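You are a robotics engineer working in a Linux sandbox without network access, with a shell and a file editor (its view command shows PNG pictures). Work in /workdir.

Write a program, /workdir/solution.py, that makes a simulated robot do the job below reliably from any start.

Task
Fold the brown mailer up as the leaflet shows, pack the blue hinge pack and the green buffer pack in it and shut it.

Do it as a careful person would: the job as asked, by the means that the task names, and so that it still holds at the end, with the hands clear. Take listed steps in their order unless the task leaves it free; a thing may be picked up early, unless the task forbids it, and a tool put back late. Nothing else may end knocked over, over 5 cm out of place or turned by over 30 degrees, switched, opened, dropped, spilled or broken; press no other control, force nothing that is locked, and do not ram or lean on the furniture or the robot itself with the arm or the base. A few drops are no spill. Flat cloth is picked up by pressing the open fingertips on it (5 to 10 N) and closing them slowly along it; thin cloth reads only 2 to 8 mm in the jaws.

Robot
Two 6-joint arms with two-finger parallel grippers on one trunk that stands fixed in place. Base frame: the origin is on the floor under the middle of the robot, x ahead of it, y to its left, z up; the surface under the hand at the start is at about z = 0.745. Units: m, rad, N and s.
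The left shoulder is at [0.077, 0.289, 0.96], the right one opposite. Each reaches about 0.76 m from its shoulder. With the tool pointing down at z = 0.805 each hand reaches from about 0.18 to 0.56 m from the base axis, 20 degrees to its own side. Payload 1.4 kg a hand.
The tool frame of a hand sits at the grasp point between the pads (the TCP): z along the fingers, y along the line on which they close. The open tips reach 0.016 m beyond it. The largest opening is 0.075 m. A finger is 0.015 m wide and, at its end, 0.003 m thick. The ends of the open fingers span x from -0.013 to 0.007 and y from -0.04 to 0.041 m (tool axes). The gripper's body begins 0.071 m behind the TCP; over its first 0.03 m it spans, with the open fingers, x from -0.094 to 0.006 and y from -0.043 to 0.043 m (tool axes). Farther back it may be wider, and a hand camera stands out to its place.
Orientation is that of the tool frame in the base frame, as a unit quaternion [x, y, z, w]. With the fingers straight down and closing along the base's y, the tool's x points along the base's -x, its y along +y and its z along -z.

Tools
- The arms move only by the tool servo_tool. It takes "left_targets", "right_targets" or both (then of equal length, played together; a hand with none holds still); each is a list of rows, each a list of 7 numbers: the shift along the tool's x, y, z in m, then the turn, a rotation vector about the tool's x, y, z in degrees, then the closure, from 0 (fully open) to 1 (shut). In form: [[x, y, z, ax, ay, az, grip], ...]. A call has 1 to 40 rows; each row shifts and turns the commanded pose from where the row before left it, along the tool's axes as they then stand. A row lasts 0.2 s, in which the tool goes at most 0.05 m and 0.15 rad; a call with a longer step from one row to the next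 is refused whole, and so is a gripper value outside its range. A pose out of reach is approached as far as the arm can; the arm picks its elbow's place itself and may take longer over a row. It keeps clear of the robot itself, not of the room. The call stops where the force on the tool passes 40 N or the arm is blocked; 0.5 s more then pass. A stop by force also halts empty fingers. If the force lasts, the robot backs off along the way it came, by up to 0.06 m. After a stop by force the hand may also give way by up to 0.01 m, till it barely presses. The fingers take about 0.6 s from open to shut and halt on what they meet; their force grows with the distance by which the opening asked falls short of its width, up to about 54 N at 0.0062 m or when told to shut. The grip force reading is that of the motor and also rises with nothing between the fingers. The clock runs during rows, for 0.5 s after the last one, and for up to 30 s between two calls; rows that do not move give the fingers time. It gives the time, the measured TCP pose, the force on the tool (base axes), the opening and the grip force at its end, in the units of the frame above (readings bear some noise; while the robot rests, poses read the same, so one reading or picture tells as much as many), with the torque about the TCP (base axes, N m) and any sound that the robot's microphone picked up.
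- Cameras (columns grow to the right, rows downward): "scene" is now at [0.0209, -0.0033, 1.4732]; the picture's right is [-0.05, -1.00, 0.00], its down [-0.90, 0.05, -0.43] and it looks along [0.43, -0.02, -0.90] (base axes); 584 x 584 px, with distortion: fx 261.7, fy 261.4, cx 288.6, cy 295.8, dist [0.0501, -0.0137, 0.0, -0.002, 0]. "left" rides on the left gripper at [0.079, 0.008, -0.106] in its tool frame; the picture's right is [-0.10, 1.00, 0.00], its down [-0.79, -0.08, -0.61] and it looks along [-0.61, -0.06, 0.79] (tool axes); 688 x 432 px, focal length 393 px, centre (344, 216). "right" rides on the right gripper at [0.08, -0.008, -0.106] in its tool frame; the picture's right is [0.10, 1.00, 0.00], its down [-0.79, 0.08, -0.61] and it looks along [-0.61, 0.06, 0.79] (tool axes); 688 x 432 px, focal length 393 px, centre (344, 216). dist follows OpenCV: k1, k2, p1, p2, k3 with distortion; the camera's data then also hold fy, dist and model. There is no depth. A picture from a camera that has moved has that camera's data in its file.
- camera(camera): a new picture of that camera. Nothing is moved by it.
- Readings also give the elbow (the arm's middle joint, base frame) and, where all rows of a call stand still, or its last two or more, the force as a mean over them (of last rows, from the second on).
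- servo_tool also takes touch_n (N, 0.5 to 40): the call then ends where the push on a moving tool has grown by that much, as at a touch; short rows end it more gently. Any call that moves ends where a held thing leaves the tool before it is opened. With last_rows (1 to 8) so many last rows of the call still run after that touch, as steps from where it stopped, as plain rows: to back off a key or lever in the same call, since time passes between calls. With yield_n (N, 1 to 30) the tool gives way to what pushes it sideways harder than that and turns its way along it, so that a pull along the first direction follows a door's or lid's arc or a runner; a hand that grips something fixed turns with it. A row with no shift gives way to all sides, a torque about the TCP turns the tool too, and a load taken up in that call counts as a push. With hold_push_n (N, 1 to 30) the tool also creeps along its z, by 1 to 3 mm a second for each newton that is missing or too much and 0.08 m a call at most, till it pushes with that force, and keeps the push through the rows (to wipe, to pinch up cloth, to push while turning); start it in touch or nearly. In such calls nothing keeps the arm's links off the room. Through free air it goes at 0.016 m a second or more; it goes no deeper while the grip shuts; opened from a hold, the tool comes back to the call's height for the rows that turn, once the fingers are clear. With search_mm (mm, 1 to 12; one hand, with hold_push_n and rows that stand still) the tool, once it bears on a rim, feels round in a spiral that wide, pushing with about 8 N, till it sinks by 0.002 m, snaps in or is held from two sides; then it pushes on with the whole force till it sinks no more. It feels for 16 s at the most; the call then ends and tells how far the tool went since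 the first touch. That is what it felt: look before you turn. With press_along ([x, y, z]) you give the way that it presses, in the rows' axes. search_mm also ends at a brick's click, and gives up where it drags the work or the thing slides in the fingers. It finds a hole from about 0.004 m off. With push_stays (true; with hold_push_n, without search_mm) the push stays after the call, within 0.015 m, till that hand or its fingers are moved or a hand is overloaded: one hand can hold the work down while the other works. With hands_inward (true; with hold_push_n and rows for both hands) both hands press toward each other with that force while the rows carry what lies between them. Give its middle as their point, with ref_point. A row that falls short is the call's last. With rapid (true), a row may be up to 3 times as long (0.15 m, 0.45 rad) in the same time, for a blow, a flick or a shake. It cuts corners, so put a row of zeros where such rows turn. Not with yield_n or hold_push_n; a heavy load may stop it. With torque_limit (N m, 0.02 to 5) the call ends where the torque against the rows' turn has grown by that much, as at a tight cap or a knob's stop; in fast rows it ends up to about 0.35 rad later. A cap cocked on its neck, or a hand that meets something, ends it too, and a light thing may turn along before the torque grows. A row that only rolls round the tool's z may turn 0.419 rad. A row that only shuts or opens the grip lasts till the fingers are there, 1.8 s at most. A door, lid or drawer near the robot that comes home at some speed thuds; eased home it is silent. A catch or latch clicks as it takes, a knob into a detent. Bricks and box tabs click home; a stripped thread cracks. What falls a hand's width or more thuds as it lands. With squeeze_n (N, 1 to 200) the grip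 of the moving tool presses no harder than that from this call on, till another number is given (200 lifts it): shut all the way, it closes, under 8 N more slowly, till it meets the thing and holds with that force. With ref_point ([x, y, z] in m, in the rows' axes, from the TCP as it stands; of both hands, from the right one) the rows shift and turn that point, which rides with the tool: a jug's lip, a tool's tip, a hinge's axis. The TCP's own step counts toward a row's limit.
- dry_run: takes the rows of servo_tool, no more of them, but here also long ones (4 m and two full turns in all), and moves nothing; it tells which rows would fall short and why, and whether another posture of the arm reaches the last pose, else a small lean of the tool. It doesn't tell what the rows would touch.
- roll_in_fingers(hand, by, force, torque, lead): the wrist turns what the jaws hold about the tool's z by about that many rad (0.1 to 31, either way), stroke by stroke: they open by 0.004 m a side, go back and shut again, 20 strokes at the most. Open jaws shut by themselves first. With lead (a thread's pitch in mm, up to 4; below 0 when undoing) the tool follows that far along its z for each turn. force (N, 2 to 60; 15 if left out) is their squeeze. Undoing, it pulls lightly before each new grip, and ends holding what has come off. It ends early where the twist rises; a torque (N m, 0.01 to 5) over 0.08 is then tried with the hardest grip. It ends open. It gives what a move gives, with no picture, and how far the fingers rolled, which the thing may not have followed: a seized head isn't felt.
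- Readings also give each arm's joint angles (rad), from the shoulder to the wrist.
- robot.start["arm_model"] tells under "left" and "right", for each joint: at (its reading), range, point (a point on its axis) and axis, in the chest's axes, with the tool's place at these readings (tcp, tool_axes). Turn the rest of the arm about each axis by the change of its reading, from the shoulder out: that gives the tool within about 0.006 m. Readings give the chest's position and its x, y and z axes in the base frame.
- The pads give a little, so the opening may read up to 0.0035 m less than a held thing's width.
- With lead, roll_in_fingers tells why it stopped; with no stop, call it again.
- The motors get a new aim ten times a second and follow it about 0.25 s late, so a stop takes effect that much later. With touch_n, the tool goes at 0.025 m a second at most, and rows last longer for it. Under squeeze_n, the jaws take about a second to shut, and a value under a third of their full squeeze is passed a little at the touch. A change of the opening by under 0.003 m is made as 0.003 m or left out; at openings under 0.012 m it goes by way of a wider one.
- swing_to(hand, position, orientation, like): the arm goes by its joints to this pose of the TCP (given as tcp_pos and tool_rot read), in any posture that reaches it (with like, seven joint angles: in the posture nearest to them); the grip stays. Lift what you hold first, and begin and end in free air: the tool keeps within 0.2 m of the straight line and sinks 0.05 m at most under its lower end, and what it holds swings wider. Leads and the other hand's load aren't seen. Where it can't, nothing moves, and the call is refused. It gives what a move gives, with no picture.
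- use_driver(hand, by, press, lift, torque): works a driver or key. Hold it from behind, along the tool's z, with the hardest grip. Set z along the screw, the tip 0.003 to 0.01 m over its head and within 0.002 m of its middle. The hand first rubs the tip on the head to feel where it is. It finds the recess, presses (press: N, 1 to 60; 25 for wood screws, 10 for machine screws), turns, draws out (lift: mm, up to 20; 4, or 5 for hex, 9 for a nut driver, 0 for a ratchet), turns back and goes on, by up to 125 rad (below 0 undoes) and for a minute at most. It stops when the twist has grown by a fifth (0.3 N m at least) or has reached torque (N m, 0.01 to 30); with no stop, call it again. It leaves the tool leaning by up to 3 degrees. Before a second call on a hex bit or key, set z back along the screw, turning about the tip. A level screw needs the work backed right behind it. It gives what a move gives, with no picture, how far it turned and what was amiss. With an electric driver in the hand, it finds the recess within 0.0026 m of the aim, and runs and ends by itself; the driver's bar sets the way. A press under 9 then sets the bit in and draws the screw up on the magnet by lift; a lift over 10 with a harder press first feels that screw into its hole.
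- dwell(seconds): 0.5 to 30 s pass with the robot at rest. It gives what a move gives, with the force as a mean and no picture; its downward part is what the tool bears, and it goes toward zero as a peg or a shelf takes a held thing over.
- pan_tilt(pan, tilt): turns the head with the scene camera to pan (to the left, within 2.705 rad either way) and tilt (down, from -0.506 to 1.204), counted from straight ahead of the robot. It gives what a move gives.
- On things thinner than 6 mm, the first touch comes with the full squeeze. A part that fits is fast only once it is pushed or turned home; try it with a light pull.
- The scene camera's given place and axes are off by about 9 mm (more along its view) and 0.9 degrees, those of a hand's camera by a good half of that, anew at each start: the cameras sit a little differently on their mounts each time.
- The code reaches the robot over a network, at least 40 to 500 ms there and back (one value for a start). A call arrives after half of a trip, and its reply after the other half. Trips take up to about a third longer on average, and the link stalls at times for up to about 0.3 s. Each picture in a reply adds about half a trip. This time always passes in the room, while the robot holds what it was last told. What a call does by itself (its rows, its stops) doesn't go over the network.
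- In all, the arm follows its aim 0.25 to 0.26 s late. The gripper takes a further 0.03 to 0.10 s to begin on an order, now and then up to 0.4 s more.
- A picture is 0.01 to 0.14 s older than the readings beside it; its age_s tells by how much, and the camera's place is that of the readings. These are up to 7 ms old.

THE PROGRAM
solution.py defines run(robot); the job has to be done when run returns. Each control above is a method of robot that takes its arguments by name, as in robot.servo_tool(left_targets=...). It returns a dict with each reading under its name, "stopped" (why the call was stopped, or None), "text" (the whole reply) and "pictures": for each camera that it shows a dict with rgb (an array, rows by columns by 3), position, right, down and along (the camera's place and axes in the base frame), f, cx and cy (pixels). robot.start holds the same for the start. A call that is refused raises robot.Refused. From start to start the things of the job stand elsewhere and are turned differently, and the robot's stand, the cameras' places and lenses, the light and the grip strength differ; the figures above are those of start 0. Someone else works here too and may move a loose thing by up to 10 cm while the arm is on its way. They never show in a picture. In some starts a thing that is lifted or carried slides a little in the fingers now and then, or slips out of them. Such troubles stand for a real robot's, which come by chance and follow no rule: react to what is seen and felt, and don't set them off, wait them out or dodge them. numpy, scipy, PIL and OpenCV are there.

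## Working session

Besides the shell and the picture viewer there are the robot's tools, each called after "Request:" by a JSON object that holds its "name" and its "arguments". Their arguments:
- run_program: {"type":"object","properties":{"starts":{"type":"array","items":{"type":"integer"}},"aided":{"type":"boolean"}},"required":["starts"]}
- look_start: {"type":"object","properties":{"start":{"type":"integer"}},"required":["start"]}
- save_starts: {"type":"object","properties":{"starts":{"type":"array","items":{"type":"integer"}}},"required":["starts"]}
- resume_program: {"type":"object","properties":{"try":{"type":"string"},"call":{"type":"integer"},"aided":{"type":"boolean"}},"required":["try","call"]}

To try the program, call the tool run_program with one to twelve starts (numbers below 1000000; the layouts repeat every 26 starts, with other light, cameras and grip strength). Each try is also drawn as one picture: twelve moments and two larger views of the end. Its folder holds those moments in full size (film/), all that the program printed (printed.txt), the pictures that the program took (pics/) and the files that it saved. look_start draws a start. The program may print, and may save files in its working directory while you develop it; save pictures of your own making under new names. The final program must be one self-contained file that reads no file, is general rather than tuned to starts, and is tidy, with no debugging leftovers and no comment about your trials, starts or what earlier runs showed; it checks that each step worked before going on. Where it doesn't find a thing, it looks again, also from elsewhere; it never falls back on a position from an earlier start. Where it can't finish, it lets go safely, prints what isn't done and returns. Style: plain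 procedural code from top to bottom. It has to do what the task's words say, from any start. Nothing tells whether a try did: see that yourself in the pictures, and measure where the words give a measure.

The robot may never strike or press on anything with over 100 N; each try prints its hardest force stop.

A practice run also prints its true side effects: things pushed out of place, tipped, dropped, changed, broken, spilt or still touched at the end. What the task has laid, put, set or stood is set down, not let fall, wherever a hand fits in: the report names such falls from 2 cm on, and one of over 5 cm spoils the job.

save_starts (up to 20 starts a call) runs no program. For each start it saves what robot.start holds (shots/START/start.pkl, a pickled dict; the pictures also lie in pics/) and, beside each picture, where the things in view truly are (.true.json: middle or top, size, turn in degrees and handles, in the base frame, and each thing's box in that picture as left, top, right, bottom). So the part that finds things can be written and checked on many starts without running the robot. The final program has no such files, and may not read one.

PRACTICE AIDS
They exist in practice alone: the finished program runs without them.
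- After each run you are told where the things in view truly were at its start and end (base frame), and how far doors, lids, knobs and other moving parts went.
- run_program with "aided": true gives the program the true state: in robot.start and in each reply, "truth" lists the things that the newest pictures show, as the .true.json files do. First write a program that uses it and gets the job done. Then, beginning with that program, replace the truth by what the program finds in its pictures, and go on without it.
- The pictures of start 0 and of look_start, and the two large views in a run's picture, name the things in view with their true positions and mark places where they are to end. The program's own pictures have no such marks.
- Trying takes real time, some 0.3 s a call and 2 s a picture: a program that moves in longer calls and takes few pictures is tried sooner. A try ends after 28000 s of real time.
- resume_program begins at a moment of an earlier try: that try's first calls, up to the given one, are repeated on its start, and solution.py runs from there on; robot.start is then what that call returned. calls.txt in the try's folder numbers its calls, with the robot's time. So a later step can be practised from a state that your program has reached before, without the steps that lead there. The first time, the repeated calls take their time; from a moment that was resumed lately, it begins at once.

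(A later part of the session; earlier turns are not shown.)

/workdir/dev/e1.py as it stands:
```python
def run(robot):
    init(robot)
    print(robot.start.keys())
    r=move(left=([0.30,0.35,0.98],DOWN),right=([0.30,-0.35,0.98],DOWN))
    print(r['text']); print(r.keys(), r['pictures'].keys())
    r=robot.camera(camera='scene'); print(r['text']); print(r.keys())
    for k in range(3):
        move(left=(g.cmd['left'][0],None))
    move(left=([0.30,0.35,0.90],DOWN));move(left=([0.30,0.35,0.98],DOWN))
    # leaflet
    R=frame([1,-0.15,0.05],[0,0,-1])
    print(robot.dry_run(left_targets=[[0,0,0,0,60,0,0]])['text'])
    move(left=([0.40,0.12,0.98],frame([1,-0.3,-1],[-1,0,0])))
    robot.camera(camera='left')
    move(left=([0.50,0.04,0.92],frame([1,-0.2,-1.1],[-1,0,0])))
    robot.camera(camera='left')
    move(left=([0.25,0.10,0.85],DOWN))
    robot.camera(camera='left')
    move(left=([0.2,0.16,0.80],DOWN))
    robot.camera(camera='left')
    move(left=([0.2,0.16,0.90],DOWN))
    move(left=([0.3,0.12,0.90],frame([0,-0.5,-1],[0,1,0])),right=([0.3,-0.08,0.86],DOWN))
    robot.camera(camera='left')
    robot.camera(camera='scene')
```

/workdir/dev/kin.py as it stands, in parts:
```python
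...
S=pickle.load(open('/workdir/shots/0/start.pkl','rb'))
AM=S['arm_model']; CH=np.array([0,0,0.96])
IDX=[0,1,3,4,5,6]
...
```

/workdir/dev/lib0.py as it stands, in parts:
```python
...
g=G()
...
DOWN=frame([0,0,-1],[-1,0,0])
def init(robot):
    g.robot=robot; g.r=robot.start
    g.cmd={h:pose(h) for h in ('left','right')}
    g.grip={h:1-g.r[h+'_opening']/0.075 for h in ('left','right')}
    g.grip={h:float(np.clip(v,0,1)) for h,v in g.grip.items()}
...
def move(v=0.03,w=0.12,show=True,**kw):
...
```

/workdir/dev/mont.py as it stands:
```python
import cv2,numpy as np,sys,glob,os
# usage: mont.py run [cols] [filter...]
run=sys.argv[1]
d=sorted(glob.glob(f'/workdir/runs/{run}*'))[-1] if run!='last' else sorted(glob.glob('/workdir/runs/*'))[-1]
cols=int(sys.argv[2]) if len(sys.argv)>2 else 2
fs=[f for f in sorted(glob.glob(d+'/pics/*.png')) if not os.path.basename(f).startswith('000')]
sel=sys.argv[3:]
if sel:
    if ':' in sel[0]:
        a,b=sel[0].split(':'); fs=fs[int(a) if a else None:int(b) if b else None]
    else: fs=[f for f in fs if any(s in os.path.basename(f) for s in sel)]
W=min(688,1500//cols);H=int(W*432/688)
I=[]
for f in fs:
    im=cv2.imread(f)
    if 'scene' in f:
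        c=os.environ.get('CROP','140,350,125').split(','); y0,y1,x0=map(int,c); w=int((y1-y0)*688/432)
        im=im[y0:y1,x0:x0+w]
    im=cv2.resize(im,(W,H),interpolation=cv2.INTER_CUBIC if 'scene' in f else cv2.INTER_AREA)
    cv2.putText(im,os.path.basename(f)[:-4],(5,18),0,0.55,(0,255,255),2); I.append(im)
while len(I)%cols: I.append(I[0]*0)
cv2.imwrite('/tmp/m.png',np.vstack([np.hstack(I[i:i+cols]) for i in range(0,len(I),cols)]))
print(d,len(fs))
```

Request:
{"name": "run_program", "arguments": {"starts": [0], "aided": true}}

```text
start 0: the program ran to its end; ended at 29 s after 19 calls; force stops 0; side effects: none; picture: runs/005_start0/film.png
truly, at the start (base frame, m): brown mailer middle [0.325, -0.025, 0.746], turned -90.0 degrees; blue hinge pack middle [0.34, 0.326, 0.755], turned 123.0 degrees; brown mailer inside top [0.329, -0.025, 0.748], turned -90.0 degrees; green buffer pack middle [0.307, -0.35, 0.754], turned -103.0 degrees; brown mailer left outer wall middle [0.325, 0.117, 0.746], turned to 0.0 degrees (shut 90.0, open 0.0); brown mailer right wall top middle [0.325, -0.205, 0.746], turned to 0.0 degrees (shut 90.0, open 0.0); brown mailer left wall top middle [0.325, 0.155, 0.746], turned to 0.0 degrees (shut 90.0, open 0.0); brown mailer right outer wall middle [0.325, -0.167, 0.746], turned to 0.0 degrees (shut 90.0, open 0.0); brown mailer right inner wall middle [0.325, -0.242, 0.746], turned to 0.0 degrees (shut 90.0, open 0.0); brown mailer right back ear middle [0.424, -0.16, 0.746], turned to 0.0 degrees (shut 90.0, open 0.0); brown mailer left inner wall middle [0.325, 0.192, 0.746], turned to 0.0 degrees (shut 90.0, open 0.0); brown mailer left front ear middle [0.226, 0.11, 0.746], turned to -0.0 degrees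 (shut 90.0, open 0.0); brown mailer left back ear middle [0.424, 0.11, 0.746], turned to 0.0 degrees (shut 90.0, open 0.0); brown mailer right front ear middle [0.226, -0.16, 0.746], turned to -0.0 degrees (shut 90.0, open 0.0); brown mailer front wall middle [0.225, -0.025, 0.746], turned to 0.0 degrees (shut 90.0, open 0.0); brown mailer right lid wing middle [0.526, -0.148, 0.746], turned to 0.0 degrees (shut 90.0, open 0.0)
truly, at the end (base frame, m): brown mailer middle [0.325, -0.025, 0.746], turned -90.0 degrees; blue hinge pack middle [0.34, 0.326, 0.755], turned 123.0 degrees; brown mailer inside top [0.329, -0.025, 0.748], turned -90.0 degrees; green buffer pack middle [0.307, -0.35, 0.754], turned -103.0 degrees; brown mailer right outer wall middle [0.325, -0.167, 0.746], turned to 0.0 degrees (shut 90.0, open 0.0); brown mailer right front ear middle [0.226, -0.16, 0.746], turned to -0.0 degrees (shut 90.0, open 0.0); brown mailer right wall top middle [0.325, -0.205, 0.746], turned to 0.0 degrees (shut 90.0, open 0.0); brown mailer front wall middle [0.225, -0.025, 0.746], turned to 0.0 degrees (shut 90.0, open 0.0); brown mailer right back ear middle [0.424, -0.16, 0.746], turned to 0.0 degrees (shut 90.0, open 0.0); brown mailer back wall middle [0.426, -0.025, 0.746], turned to -0.0 degrees (shut 90.0, open 0.0); brown mailer right inner wall middle [0.325, -0.242, 0.746], turned to 0.0 degrees (shut 90.0, open 0.0); brown mailer left outer wall middle [0.325, 0.117, 0.746], turned to 0.0 degrees (shut 90.0, open 0.0); brown mailer left back ear middle [0.424, 0.11, 0.746], turned to 0.0 degrees (shut 90.0, open 0.0); brown mailer right lid wing middle [0.526, -0.148, 0.746], turned to 0.0 degrees (shut 90.0, open 0.0); brown mailer left wall top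 middle [0.325, 0.155, 0.746], turned to 0.0 degrees (shut 90.0, open 0.0); brown mailer left front ear middle [0.226, 0.11, 0.746], turned to -0.0 degrees (shut 90.0, open 0.0)
truly, parts that move: brown mailer left outer wall turns from 90 (shut) to 0 (open) degrees: 0 at the start, 0 to 0 on the way, 0 at the end; brown mailer right wall top turns from 90 (shut) to 0 (open) degrees: 0 at the start, 0 to 0 on the way, 0 at the end; brown mailer left wall top turns from 90 (shut) to 0 (open) degrees: 0 at the start, 0 to 0 on the way, 0 at the end; brown mailer right outer wall turns from 90 (shut) to 0 (open) degrees: 0 at the start, 0 to 0 on the way, 0 at the end; brown mailer right inner wall turns from 90 (shut) to 0 (open) degrees: 0 at the start, 0 to 0 on the way, 0 at the end; brown mailer right back ear turns from 90 (shut) to 0 (open) degrees: 0 at the start, 0 to 0 on the way, 0 at the end; brown mailer left inner wall turns from 90 (shut) to 0 (open) degrees: 0 at the start, 0 to 0 on the way, 0 at the end; brown mailer left front ear turns from 90 (shut) to 0 (open) degrees: -0 at the start, -0 to -0 on the way, -0 at the end
 t=1.6 left at [0.3313 0.2503 0.9777] err mm [ 1.3  0.3 -2.3] deg [ 0.5 -0.2  0.3] F [1.2, 0.2, 0.4] open 0.075
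 t=1.6 right at [ 0.3298 -0.1502  0.9748] err mm [-0.2 -0.2 -5.2] deg [-0.1  1.   0.1] F [-1.3, -0.5, -1.1] open 0.075
 t=5.0 left at [0.3301 0.2008 0.9486] err mm [ 0.1  0.8 -1.4] deg [0.2 0.4 0.4] F [2.0, -0.9, 0.3] open 0.075
 t=7.2 left at [0.3317 0.004  0.9231] err mm [1.7 4.  3.1] deg [-0.  -0.8  0.6] F [-0.9, 0.6, -0.1] open 0.075
[0.2884, -0.1368, 0.802] [-0.001, 1.0, 0.004, 0.004] 0.0
[0.2879, -0.1368, 0.8009] [-0.001, 1.0, 0.004, 0.003] 0.075
[0.2992, -0.17, 0.7994] [-0.38, 0.925, 0.0, 0.0] 0.0
[0.3294, -0.1836, 0.799] [-0.705, 0.709, 0.001, -0.002] 0.0
[0.3293, -0.1837, 0.799] [-0.706, 0.708, 0.0, -0.003] 0.0749
[0.2991, -0.1095, 0.7981] [0.382, 0.924, -0.002, -0.002] 0.0
[0.3121, -0.1011, 0.7974] [0.628, 0.778, -0.019, -0.007] 0.0
[0.3121, -0.101, 0.7974] [0.628, 0.778, -0.019, -0.007] 0.075
```

```bash
cd /workdir; python3 - <<'E'
import cv2,numpy as np,glob
fs=sorted(glob.glob(sorted(glob.glob('runs/*'))[-1]+'/pics/0*_left.png'))[1:]
I=[cv2.resize((255*(cv2.imread(f)[::-1,::-1][100:432,200:490]/255.)**0.6).astype('uint8'),None,fx=1.4,fy=1.4,interpolation=cv2.INTER_CUBIC) for f in fs]
cv2.imwrite('/tmp/m.png',np.vstack([np.hstack(I[:4]),np.hstack(I[4:8])]))
E
```

```text
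(no output)
```

View /tmp/m.png

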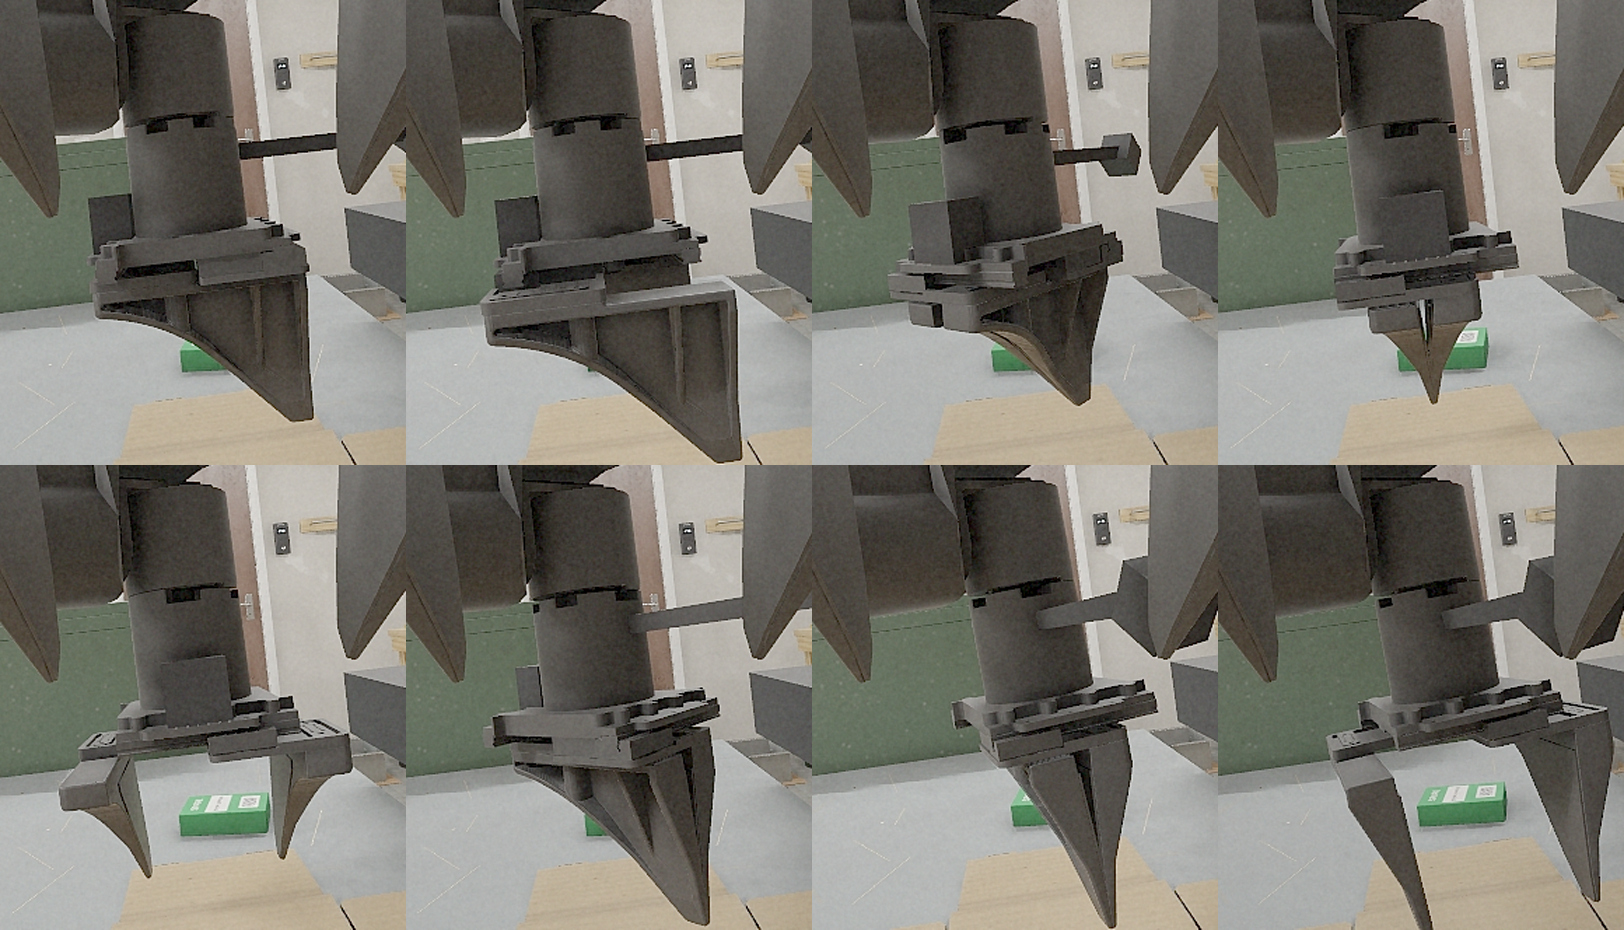

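```bash
cd /workdir; cat >> dev/lib0.py <<'E'
g.shots=[]
def shot(cam,tag=''):
    r=g.robot.camera(camera=cam); p=dict(r['pictures'][cam]); p['cam']=cam; p['tag']=tag
    p['read']={k:v for k,v in g.r.items() if k not in('pictures','text','truth','arm_model')}
    p['truth']=r.get('truth'); g.shots.append(p)
    return p
def save():
    pickle.dump(dict(shots=g.shots,start={k:v for k,v in g.robot.start.items()}),open('shots.pkl','wb'))
def rz(a): return Rot.from_euler('z',a,degrees=True).as_matrix()
def ry(a): return Rot.from_euler('y',a,degrees=True).as_matrix()
def rx(a): return Rot.from_euler('x',a,degrees=True).as_matrix()
def truth(r=None):
    r=r or g.r; t=r['truth']
    return {x['name'].replace('brown mailer ',''):x for x in (t['things'] if isinstance(t,dict) else t)}
E
cat > dev/e3.py <<'E'
def run(robot):
    init(robot)
    c=np.array(truth()['brown mailer']['centre']); c[2]=0.745
    move(left=([0.30,0.35,0.95],DOWN,1),right=([0.30,-0.35,0.95],DOWN,1))
    shot('scene')
    for h,s in (('left',1),('right',-1)):
        for d,yaw,pitch,roll in (([0.05,0.0,0.16],0,15,0),([0.15,0.05,0.16],0,15,0),([0.02,0.15,0.13],0,20,0),([0.0,0.15,0.12],-60,0,0),([0.0,0.05,0.06],-90,0,0),
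                                 ([0.05,0.1,0.05],-30,0,-20),([-0.03,0.05,0.05],0,0,0),([0.05,0.0,0.04],0,-15,0),([0.1,0.1,0.08],-45,-20,0),([0.0,0.1,0.10],30,0,0)):
            R=rz(s*yaw)@rx(s*roll)@ry(pitch)@DOWN
            move(**{h:(c+np.array(d)*[1,s,1],R)})
            shot(h)
        move(**{h:([0.30,s*0.35,0.95],DOWN)})
    save()
E
cat dev/lib0.py dev/e3.py > solution.py
```

```text
(no output)
```

Request:
{"name": "run_program", "arguments": {"starts": [2], "aided": true}}

```text
start 2: the program ran to its end; ended at 50 s after 44 calls; force stops 0; side effects: none; picture: runs/006_start2/film.png
truly, at the start (base frame, m): brown mailer middle [0.375, -0.025, 0.746], turned -90.0 degrees; blue hinge pack middle [0.44, 0.312, 0.755], turned 83.0 degrees; brown mailer inside top [0.379, -0.025, 0.748], turned -90.0 degrees; green buffer pack middle [0.389, -0.379, 0.754], turned -79.0 degrees; brown mailer left front ear middle [0.276, 0.11, 0.746], turned to -0.0 degrees (shut 90.0, open 0.0); brown mailer right front ear middle [0.276, -0.16, 0.746], turned to -0.0 degrees (shut 90.0, open 0.0); brown mailer front wall middle [0.275, -0.025, 0.746], turned to 0.0 degrees (shut 90.0, open 0.0); brown mailer left outer wall middle [0.375, 0.117, 0.746], turned to 0.0 degrees (shut 90.0, open 0.0); brown mailer right outer wall middle [0.375, -0.167, 0.746], turned to 0.0 degrees (shut 90.0, open 0.0); brown mailer right wall top middle [0.375, -0.205, 0.746], turned to 0.0 degrees (shut 90.0, open 0.0); brown mailer left wall top middle [0.375, 0.155, 0.746], turned to 0.0 degrees (shut 90.0, open 0.0); brown mailer right inner wall middle [0.375, -0.242, 0.746], turned to 0.0 degrees (shut 90.0, open 0.0); brown mailer left inner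 wall middle [0.375, 0.192, 0.746], turned to 0.0 degrees (shut 90.0, open 0.0); brown mailer right back ear middle [0.474, -0.16, 0.746], turned to 0.0 degrees (shut 90.0, open 0.0); brown mailer left back ear middle [0.474, 0.11, 0.746], turned to 0.0 degrees (shut 90.0, open 0.0); brown mailer back wall middle [0.476, -0.025, 0.746], turned to -0.0 degrees (shut 90.0, open 0.0)
truly, at the end (base frame, m): brown mailer middle [0.375, -0.025, 0.746], turned -90.0 degrees; blue hinge pack middle [0.44, 0.312, 0.755], turned 83.0 degrees; brown mailer inside top [0.379, -0.025, 0.748], turned -90.0 degrees; green buffer pack middle [0.389, -0.379, 0.754], turned -79.0 degrees; brown mailer right front ear middle [0.276, -0.16, 0.746], turned to -0.0 degrees (shut 90.0, open 0.0); brown mailer right inner wall middle [0.375, -0.242, 0.746], turned to 0.0 degrees (shut 90.0, open 0.0); brown mailer left front ear middle [0.276, 0.11, 0.746], turned to -0.0 degrees (shut 90.0, open 0.0); brown mailer left inner wall middle [0.375, 0.192, 0.746], turned to 0.0 degrees (shut 90.0, open 0.0); brown mailer right wall top middle [0.375, -0.205, 0.746], turned to 0.0 degrees (shut 90.0, open 0.0); brown mailer right outer wall middle [0.375, -0.167, 0.746], turned to 0.0 degrees (shut 90.0, open 0.0); brown mailer left wall top middle [0.375, 0.155, 0.746], turned to 0.0 degrees (shut 90.0, open 0.0); brown mailer left outer wall middle [0.375, 0.117, 0.746], turned to 0.0 degrees (shut 90.0, open 0.0); brown mailer front wall middle [0.275, -0.025, 0.746], turned to 0.0 degrees (shut 90.0, open 0.0); brown mailer right back ear middle [0.474, -0.16, 0.746], turned to 0.0 degrees (shut 90.0, open 0.0); brown mailer left back ear middle [0.474, 0.11, 0.746], turned to 0.0 degrees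 (shut 90.0, open 0.0); brown mailer back wall middle [0.476, -0.025, 0.746], turned to -0.0 degrees (shut 90.0, open 0.0)
truly, parts that move: brown mailer left front ear turns from 90 (shut) to 0 (open) degrees: -0 at the start, -0 to -0 on the way, -0 at the end; brown mailer right front ear turns from 90 (shut) to 0 (open) degrees: -0 at the start, -0 to -0 on the way, -0 at the end; brown mailer front wall turns from 90 (shut) to 0 (open) degrees: 0 at the start, 0 to 0 on the way, 0 at the end; brown mailer left outer wall turns from 90 (shut) to 0 (open) degrees: 0 at the start, 0 to 0 on the way, 0 at the end; brown mailer right outer wall turns from 90 (shut) to 0 (open) degrees: 0 at the start, 0 to 0 on the way, 0 at the end; brown mailer right wall top turns from 90 (shut) to 0 (open) degrees: 0 at the start, 0 to 0 on the way, 0 at the end; brown mailer left wall top turns from 90 (shut) to 0 (open) degrees: 0 at the start, 0 to 0 on the way, 0 at the end; brown mailer right inner wall turns from 90 (shut) to 0 (open) degrees: 0 at the start, 0 to 0 on the way, 0 at the end
.9171] err mm [-131.    60.4   12.1] deg [-0.2 -5.1 -0.1] F [-0.2, -0.3, -0.5] open 0.0
 t=8.5 left at [0.2677 0.1866 0.8732] err mm [-127.3   61.6   -1.8] deg [-0.  -4.4 -0.2] F [1.6, -0.8, -0.2] open 0.0
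 t=11.2 left at [0.2489 0.1856 0.8624] err mm [-126.1   60.6   -2.6] deg [-0.3 -4.2  0.5] F [0.9, -0.7, -0.4] open 0.0
 t=13.0 left at [0.2503 0.0884 0.8046] err mm [-124.7   63.4   -0.4] deg [-0.4 -4.3  0.6] F [0.0, 1.6, 0.4] open 0.0
 t=15.7 left at [0.3041 0.1365 0.7993] err mm [-120.9   61.5    4.3] deg [-0.  -5.3 -0.3] F [-1.1, 0.5, -0.4] open 0.0
 t=17.7 left at [0.2268 0.0848 0.7898] err mm [-118.2   59.8   -5.2] deg [-0.7 -4.7  0. ] F [0.4, -0.3, -0.5] open 0.0
 t=19.2 left at [0.3042 0.0389 0.7884] err mm [-120.8   63.9    3.4] deg [-0.4 -4.1  0.8] F [-3.2, 1.9, -0.3] open 0.0
 t=21.4 left at [0.3537 0.1352 0.8295] err mm [-121.3   60.2    4.5] deg [-0.  -4.8  0.4] F [0.4, -1.0, -0.2] open 0.0
 t=24.7 left at [0.2523 0.1366 0.842 ] err mm [-122.7   61.6   -3. ] deg [-0.1 -4.9  0. ] F [-0.2, 1.7, -0.5] open 0.0
 t=26.7 left at [0.2111 0.2745 0.8921] err mm [-88.9 -75.5 -57.9] deg [-0.6 -5.2 15.2] F [0.4, -1.2, 0.8] open 0.0
 t=29.3 right at [ 0.3949 -0.1048  0.9174] err mm [-30.1 -79.8  12.4] deg [ 0.2 -4.2  0.3] F [-2.4, -1.9, -0.8] open 0.0
 t=30.2 right at [ 0.3988 -0.1049  0.9161] err mm [-126.2  -29.9   11.1] deg [ 0.4 -4.3  0.2] F [-2.7, -0.8, -1.7] open 0.0
 t=32.2 right at [ 0.2714 -0.2046  0.8725] err mm [-123.6  -29.6   -2.5] deg [-0.2 -3.7 -0.2] F [1.3, 1.6, -0.2] open 0.0
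 t=35.0 right at [ 0.2505 -0.2045  0.8631] err mm [-124.5  -29.5   -1.9] deg [ 0.3 -3.7 -0.4] F [0.2, -0.4, 0.5] open 0.0
 t=36.8 right at [ 0.2535 -0.1058  0.804 ] err mm [-121.5  -30.8   -1. ] deg [ 0.4 -3.5 -0.4] F [-0.1, -0.5, 0.4] open 0.0
 t=39.6 right at [ 0.3062 -0.1558  0.7987] err mm [-118.8  -30.8    3.7] deg [ 0.  -4.7  0.5] F [-0.2, -0.6, 0.2] open 0.0
 t=41.5 right at [ 0.2269 -0.1047  0.7904] err mm [-118.1  -29.7   -4.6] deg [ 0.7 -3.7  0.2] F [1.8, 1.0, -0.8] open 0.0
 t=43.1 right at [ 0.3047 -0.0569  0.7887] err mm [-120.3  -31.9    3.7] deg [ 0.1 -3.6 -0.1] F [-1.1, -1.1, 1.2] open 0.0
 t=45.3 right at [ 0.3545 -0.1537  0.8287] err mm [-120.5  -28.7    3.7] deg [ 0.1 -4.2 -0.3] F [-0.3, -0.4, -0.2] open 0.0
 t=48.5 right at [ 0.2556 -0.1559  0.8432] err mm [-119.4  -30.9   -1.8] deg [-0.2 -4.3  0.3] F [0.5, 0.9, -1.0] open 0.0
 t=50.2 right at [ 0.2091 -0.2777  0.8962] err mm [-90.9  72.3 -53.8] deg [  0.3  -4.1 -14.4] F [0.9, 1.1, -0.4] open 0.0
```

```bash
cd /workdir; python3 dev/mont.py last 4 1:21; ls runs/006*
```

```text
/workdir/runs/006_start2 20
calls.txt
film
film.png
pics
printed.txt
shots.pkl
solution.py
```

View /tmp/m.png

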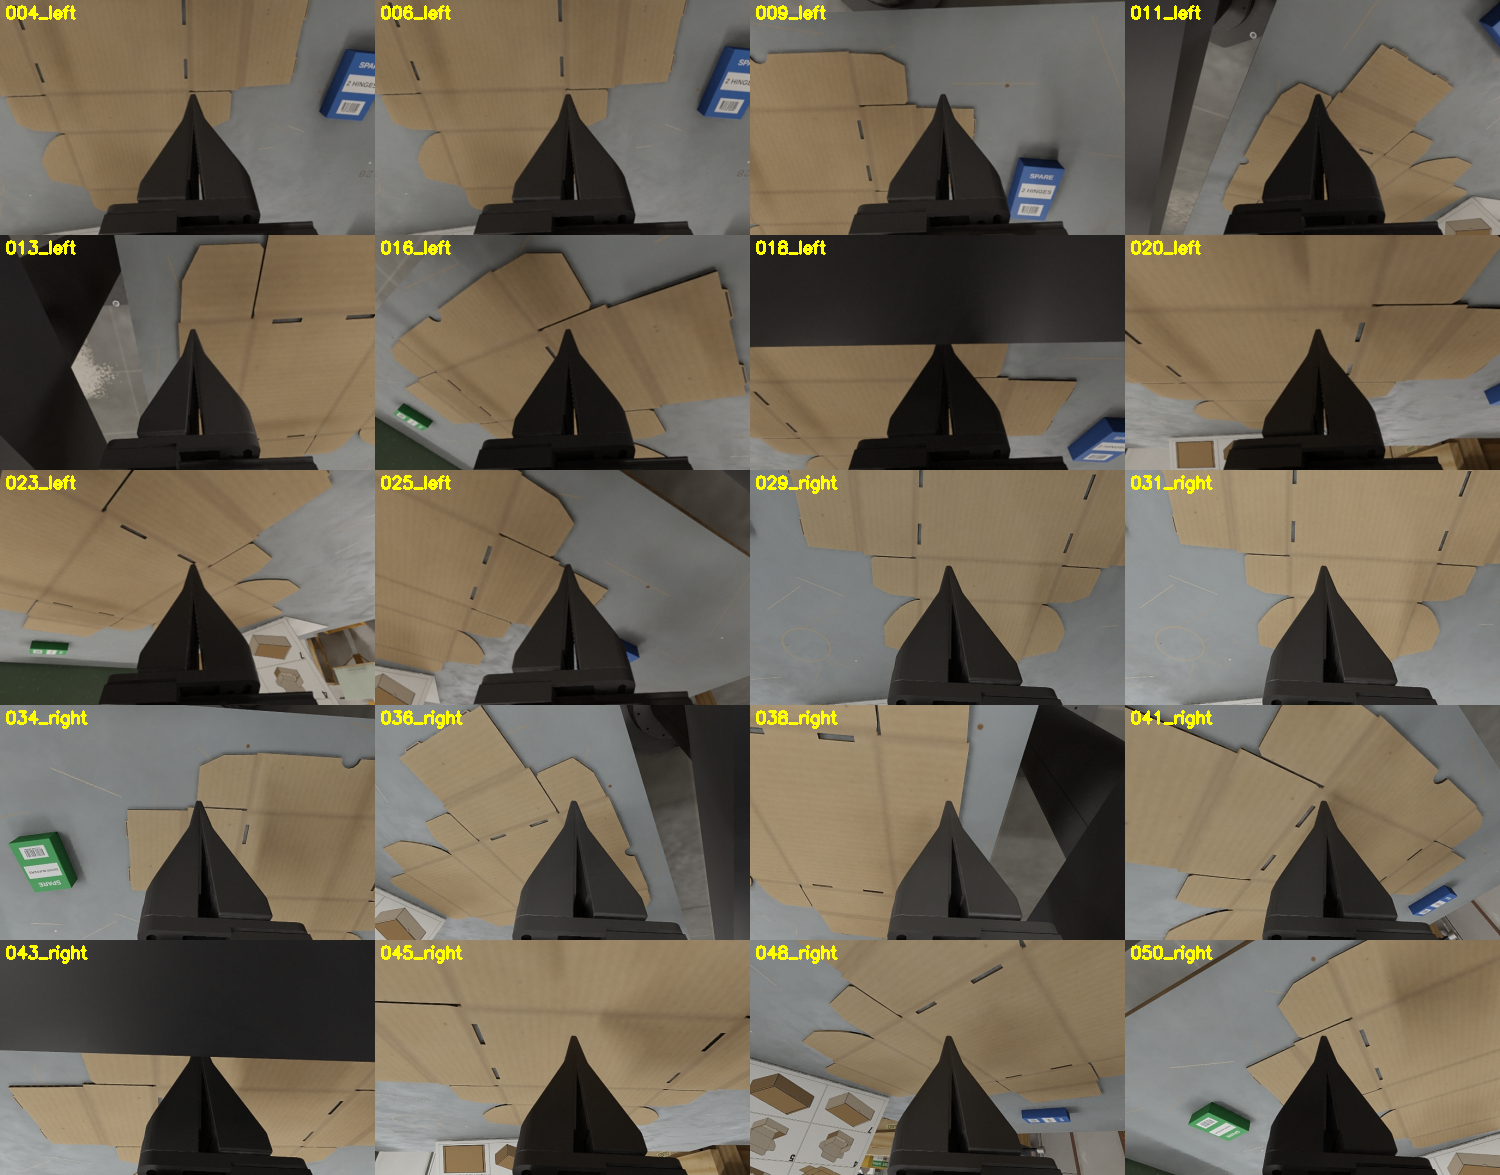

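```bash
cd /workdir; head -8 runs/006*/printed.txt; cat > dev/rect.py <<'E'
import numpy as np,cv2,pickle,glob
def load(run): return pickle.load(open(glob.glob(f'/workdir/runs/{run}*/shots.pkl')[0],'rb'))
def project(p,P,pos=None,R=None):
    pos=p['position'] if pos is None else pos
    R=np.column_stack([p['right'],p['down'],p['along']]) if R is None else R
    c=(P-pos)@R; x=c[...,0]/c[...,2]; y=c[...,1]/c[...,2]
    if 'dist' in p:
        k1,k2,p1,p2,k3=p['dist']; r2=x*x+y*y; d=1+k1*r2+k2*r2*r2+k3*r2**3
        x,y=x*d+2*p1*x*y+p2*(r2+2*x*x),y*d+p1*(r2+2*y*y)+2*p2*x*y
    return np.stack([p['f']*x+p['cx'],p.get('fy',p['f'])*y+p['cy']],-1)
def rect(p,c,res=0.001,xr=(-0.17,0.37),yr=(-0.3,0.3),z=0.748,pos=None,R=None):
    xs=np.arange(xr[1],xr[0],-res); ys=np.arange(yr[1],yr[0],-res)
    X,Y=np.meshgrid(xs,ys,indexing='ij')
    uv=project(p,np.stack([X+c[0],Y+c[1],X*0+z],-1),pos,R).astype('float32')
    return cv2.remap(p['rgb'][...,::-1].copy(),uv[...,0],uv[...,1],cv2.INTER_LINEAR)
E
cat > /tmp/a.py <<'E'
import sys; sys.path.insert(0,'/workdir/dev')
from rect import *
D=load('006'); c=[0.375,-0.025]
I=[]
for i in (0,1,3,4,11,14):
    im=rect(D['shots'][i],c)
    for x in (-0.0665,0.0665,0.135): cv2.line(im,(0,int((0.37-x)*1000)),(600,int((0.37-x)*1000)),(0,0,255),1)
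    for y in (-0.108,0.108): cv2.line(im,(int((0.3-y)*1000),0),(int((0.3-y)*1000),540),(0,0,255),1)
    I.append(cv2.resize(im,(500,450)))
cv2.imwrite('/tmp/m.png',np.vstack([np.hstack(I[:3]),np.hstack(I[3:])]))
E
python3 /tmp/a.py
```

```text
 t=2.6 left at [0.2969 0.3501 0.9493] err mm [-3.1  0.1 -0.7] deg [ 0.6  0.5 -0.2] F [-2.4, 0.5, -1.4] open 0.0
 t=2.6 right at [ 0.3004 -0.3512  0.9536] err mm [ 0.4 -1.2  3.6] deg [-0.5 -0.3 -0.2] F [0.0, -0.2, 1.1] open 0.0
 t=5.6 left at [0.3894 0.0843 0.9186] err mm [-35.6 109.3  13.6] deg [ 0.3 -4.9 -0.3] F [-3.8, 2.0, -0.5] open 0.0
 t=6.5 left at [0.394  0.0854 0.9171] err mm [-131.    60.4   12.1] deg [-0.2 -5.1 -0.1] F [-0.2, -0.3, -0.5] open 0.0
 t=8.5 left at [0.2677 0.1866 0.8732] err mm [-127.3   61.6   -1.8] deg [-0.  -4.4 -0.2] F [1.6, -0.8, -0.2] open 0.0
 t=11.2 left at [0.2489 0.1856 0.8624] err mm [-126.1   60.6   -2.6] deg [-0.3 -4.2  0.5] F [0.9, -0.7, -0.4] open 0.0
 t=13.0 left at [0.2503 0.0884 0.8046] err mm [-124.7   63.4   -0.4] deg [-0.4 -4.3  0.6] F [0.0, 1.6, 0.4] open 0.0
 t=15.7 left at [0.3041 0.1365 0.7993] err mm [-120.9   61.5    4.3] deg [-0.  -5.3 -0.3] F [-1.1, 0.5, -0.4] open 0.0
```

View /tmp/m.png

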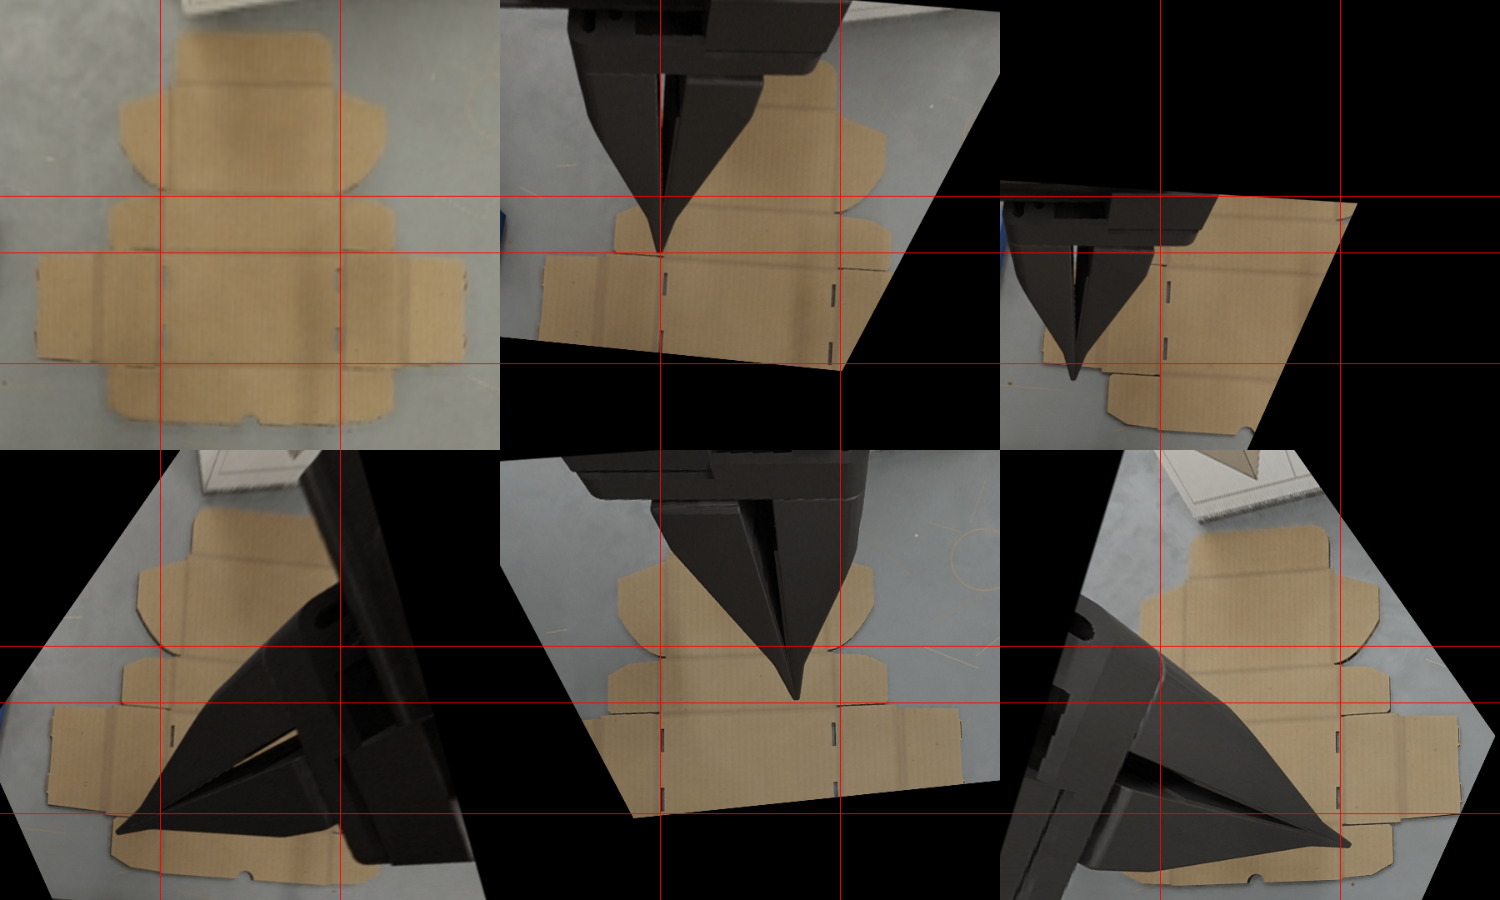

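```bash
cd /workdir; cat > dev/fit0.py <<'E'
import sys; sys.path.insert(0,'/workdir/dev')
from rect import *
from scipy.spatial.transform import Rotation as Rot
from scipy.ndimage import map_coordinates, gaussian_filter
HALF=[(-.134,.010),(-.134,.105),(-.131,.105),(-.131,.144),(-.116,.165),(-.072,.165),(-.069,.162),None,(-.0665,.166),(-.0665,.176),None,(-.0635,.183),(-.0635,.250),(.0635,.250),(.0635,.183),None,(.0665,.176),(.0665,.166),None,
 (.069,.162),(.072,.165),(.116,.165),(.131,.144),(.131,.125),None,(.150,.125),(.175,.145),(.2,.154),(.24,.154),(.255,.10),None,(.265,.09),(.31,.09),(.323,.075),(.323,0)]
def samples(HALF,step=0.004):
    P=[];N=[]
    for a,b in zip(HALF[:-1],HALF[1:]):
        if a is None or b is None: continue
        a=np.array(a);b=np.array(b);L=np.linalg.norm(b-a);n=max(1,int(L/step))
        if L<0.006: continue
        t=(b-a)/L
        for k in range(n):
            p=a+(b-a)*(k+.5)/n
            for s in (1,-1): P.append([p[0],s*p[1],0]);N.append([-t[1],s*t[0],0])
    return np.array(P),np.array(N)
CRE=[((x,-.1),(x,.1)) for x in (-.0665,.0665,.135)]+[((-.06,s*.1795),(.06,s*.1795)) for s in (1,-1)]+[((-.02,s*.108),(.02,s*.108)) for s in (1,-1)]+[((.15,s*.097),(.25,s*.097)) for s in (1,-1)]
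def fit(p,c,HALF,pos=None,R=None,ranges=(40,30,20,12,8,5,4,3,3),crease=True):
    P,N=samples(HALF); kind=np.zeros(len(P))
    if crease:
        for a,b in CRE:
            a=np.array(a);b=np.array(b);n=int(np.linalg.norm(b-a)/0.004);t=(b-a)/np.linalg.norm(b-a)
            P=np.vstack([P,np.c_[a+np.outer((np.arange(n)+.5)/n,b-a),np.zeros(n)]]);N=np.vstack([N,np.tile([-t[1],t[0],0],(n,1))]);kind=np.r_[kind,np.ones(n)]
    P=P+[c[0],c[1],0.748]
    im=p['rgb'].astype(float); F=gaussian_filter(im[...,0]-im[...,2],0.8); L=gaussian_filter(im.sum(2),2.0)
    pos=p['position'].copy() if pos is None else pos; R=np.column_stack([p['right'],p['down'],p['along']]) if R is None else R
    R=Rot.from_matrix(R).as_matrix(); H,W=F.shape
    for r in ranges:
        uv=project(p,P,pos,R); T=np.cross(N,[0,0,1]); t=project(p,P+T*1e-3,pos,R)-uv; n=np.c_[-t[:,1],t[:,0]]; n/=np.linalg.norm(n,axis=1)[:,None]
        o=np.sum((project(p,P+N*1e-3,pos,R)-uv)*n,1); n*=np.sign(o)[:,None]
        ok=(uv[:,0]>8)&(uv[:,0]<W-8)&(uv[:,1]>8)&(uv[:,1]<H-8)&(((P-pos)@R)[:,2]>0.03)
        s=np.arange(-r-8,r+8.01,0.5); X=uv[:,None,0]+n[:,None,0]*s;Y=uv[:,None,1]+n[:,None,1]*s
        f=map_coordinates(F,[Y,X],order=1,mode='nearest'); l=map_coordinates(L,[Y,X],order=1,mode='nearest')
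        e=(f[:,14:-18]-f[:,18:-14])*(np.maximum(l[:,28:-4],l[:,32:])>200)*(l[:,:-32]>200)
        cr=(l[:,:-32]+l[:,32:]-2*l[:,16:-16])*(np.minimum(f[:,:-32],f[:,32:])>30)
        e=np.where(kind[:,None]==0,e,cr)
        k=e.argmax(1); d=s[16:-16][k]; w=ok*(e.max(1)>10)*np.where(kind==0,1,(r<=8)*2.0)
        def res(x): return np.sum((project(p,P,pos+x[:3],Rot.from_rotvec(x[3:]).as_matrix()@R)-uv)*n,1)
        J=np.column_stack([res(np.eye(6)[i]*1e-4)/1e-4 for i in range(6)]); x=np.zeros(6)
        for it in range(10):
            rr=d-J@x; ww=w/(1+(rr/max(0.7,r/5))**2)
            x=np.linalg.solve(J.T@(J*ww[:,None])+np.diag([1e4]*3+[400]*3),J.T@(ww*d))
        pos=pos+x[:3];R=Rot.from_rotvec(x[3:]).as_matrix()@R
    return pos,R,(w>0).sum(),np.median(np.abs(rr[w>0]))
if __name__=='__main__':
    D=load('006'); c=[0.375,-0.025]; acc=[]
    for i,p in enumerate(D['shots'][1:]):
        pos,R,n,e=fit(p,c,HALF); R0=np.column_stack([p['right'],p['down'],p['along']])
        print(i+1,p['cam'],n,round(e,2),np.round((pos-p['position'])*1e3,1),np.round(np.degrees(Rot.from_matrix(R@R0.T).as_rotvec()),2))
        if n>80 and e<1.3:
            im=rect(p,c,res=0.0004,xr=(-.15,.34),yr=(-.27,.27),pos=pos,R=R).astype('float32'); im[im.sum(2)<170]=np.nan
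            acc.append(im); acc.append(im[:,::-1])
    m=np.nanmedian(np.array([a[:,:700] for a in acc]),0); m=np.nan_to_num(m).astype('uint8')
    cv2.imwrite('/tmp/avg.png',m)
    m=cv2.resize(m,None,fx=2,fy=2,interpolation=cv2.INTER_CUBIC)
    for x in np.arange(-.15,.34,.01):
        v=int((.34-x)/.0002);cv2.line(m,(0,v),(1400,v),(255,255,255) if round(x*100)%5==0 else (150,100,100),1);cv2.putText(m,'%d'%round(x*1000),(0,v),0,.5,(0,255,255),1)
    for y in np.arange(0,.27,.01):
        u=int((.27-y)/.0002);cv2.line(m,(u,0),(u,2500),(255,255,255) if round(y*100)%5==0 else (150,100,100),1)
        for v in (15,1240): cv2.putText(m,'%d'%round(y*1000),(u,v),0,.45,(0,255,255),1)
    cv2.imwrite('/tmp/m.png',m[:1225]);cv2.imwrite('/tmp/m2.png',m[1225:])
E
python3 dev/fit0.py 2>&1 | grep -v Warn
```

```text
1 left 298 0.51 [ -9.5 -21.8   0.9] [ 2.13 -2.45  4.87]
2 left 296 0.51 [-10.8 -23.8   1.3] [ 2.24 -2.41  4.62]
3 left 116 0.66 [-48.3 -32.7 -30.3] [  4.16 -13.52   5.57]
4 left 324 0.55 [-13.5  -6.3   5.6] [ 0.16 -0.33  4.63]
5 left 115 0.32 [-20.1   2.3   5.4] [ 0.58 -0.84  5.13]
6 left 338 0.52 [-9.5 -8.3  4.2] [ 0.2  -0.54  3.56]
7 left 199 0.5 [ -4.3 -17.7  -0.5] [ 0.36 -1.55  4.94]
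8 left 302 0.51 [ -3.8 -13.3  -2.4] [-0.82 -1.37  4.31]
9 left 403 0.53 [-14.3  -7.4   4.1] [-0.89  0.58  3.68]
10 left 288 0.94 [  2.7 -10.5  -5.9] [-0.32 -2.44  4.22]
11 right 307 0.59 [-7.1  1.  -7.5] [ 0.06 -2.82 -1.91]
12 right 314 0.56 [-7.8  2.4 -7.7] [ 0.04 -2.85 -1.7 ]
13 right 198 0.51 [-13.1   6.7 -14.6] [-0.93 -4.62 -2.22]
14 right 448 0.54 [-2.6  7.4 -4.3] [ 0.94 -1.98 -2.32]
15 right 199 0.53 [  2.5 -23.6  -6.8] [ 3.24 -0.86 -0.35]
16 right 357 0.5 [-3.3  4.6 -9.9] [ 0.49 -2.55 -1.6 ]
17 right 207 0.61 [-3.8  8.  -7.4] [ 0.99 -2.12 -2.59]
18 right 300 0.54 [-2.   0.2 -6.2] [ 1.99 -1.94 -1.75]
19 right 399 0.5 [-0.4  2.8 -1.4] [ 1.14 -1.81 -1.65]
20 right 280 0.5 [-5.6 -0.9 -2.6] [ 1.16 -2.12 -1.91]
```

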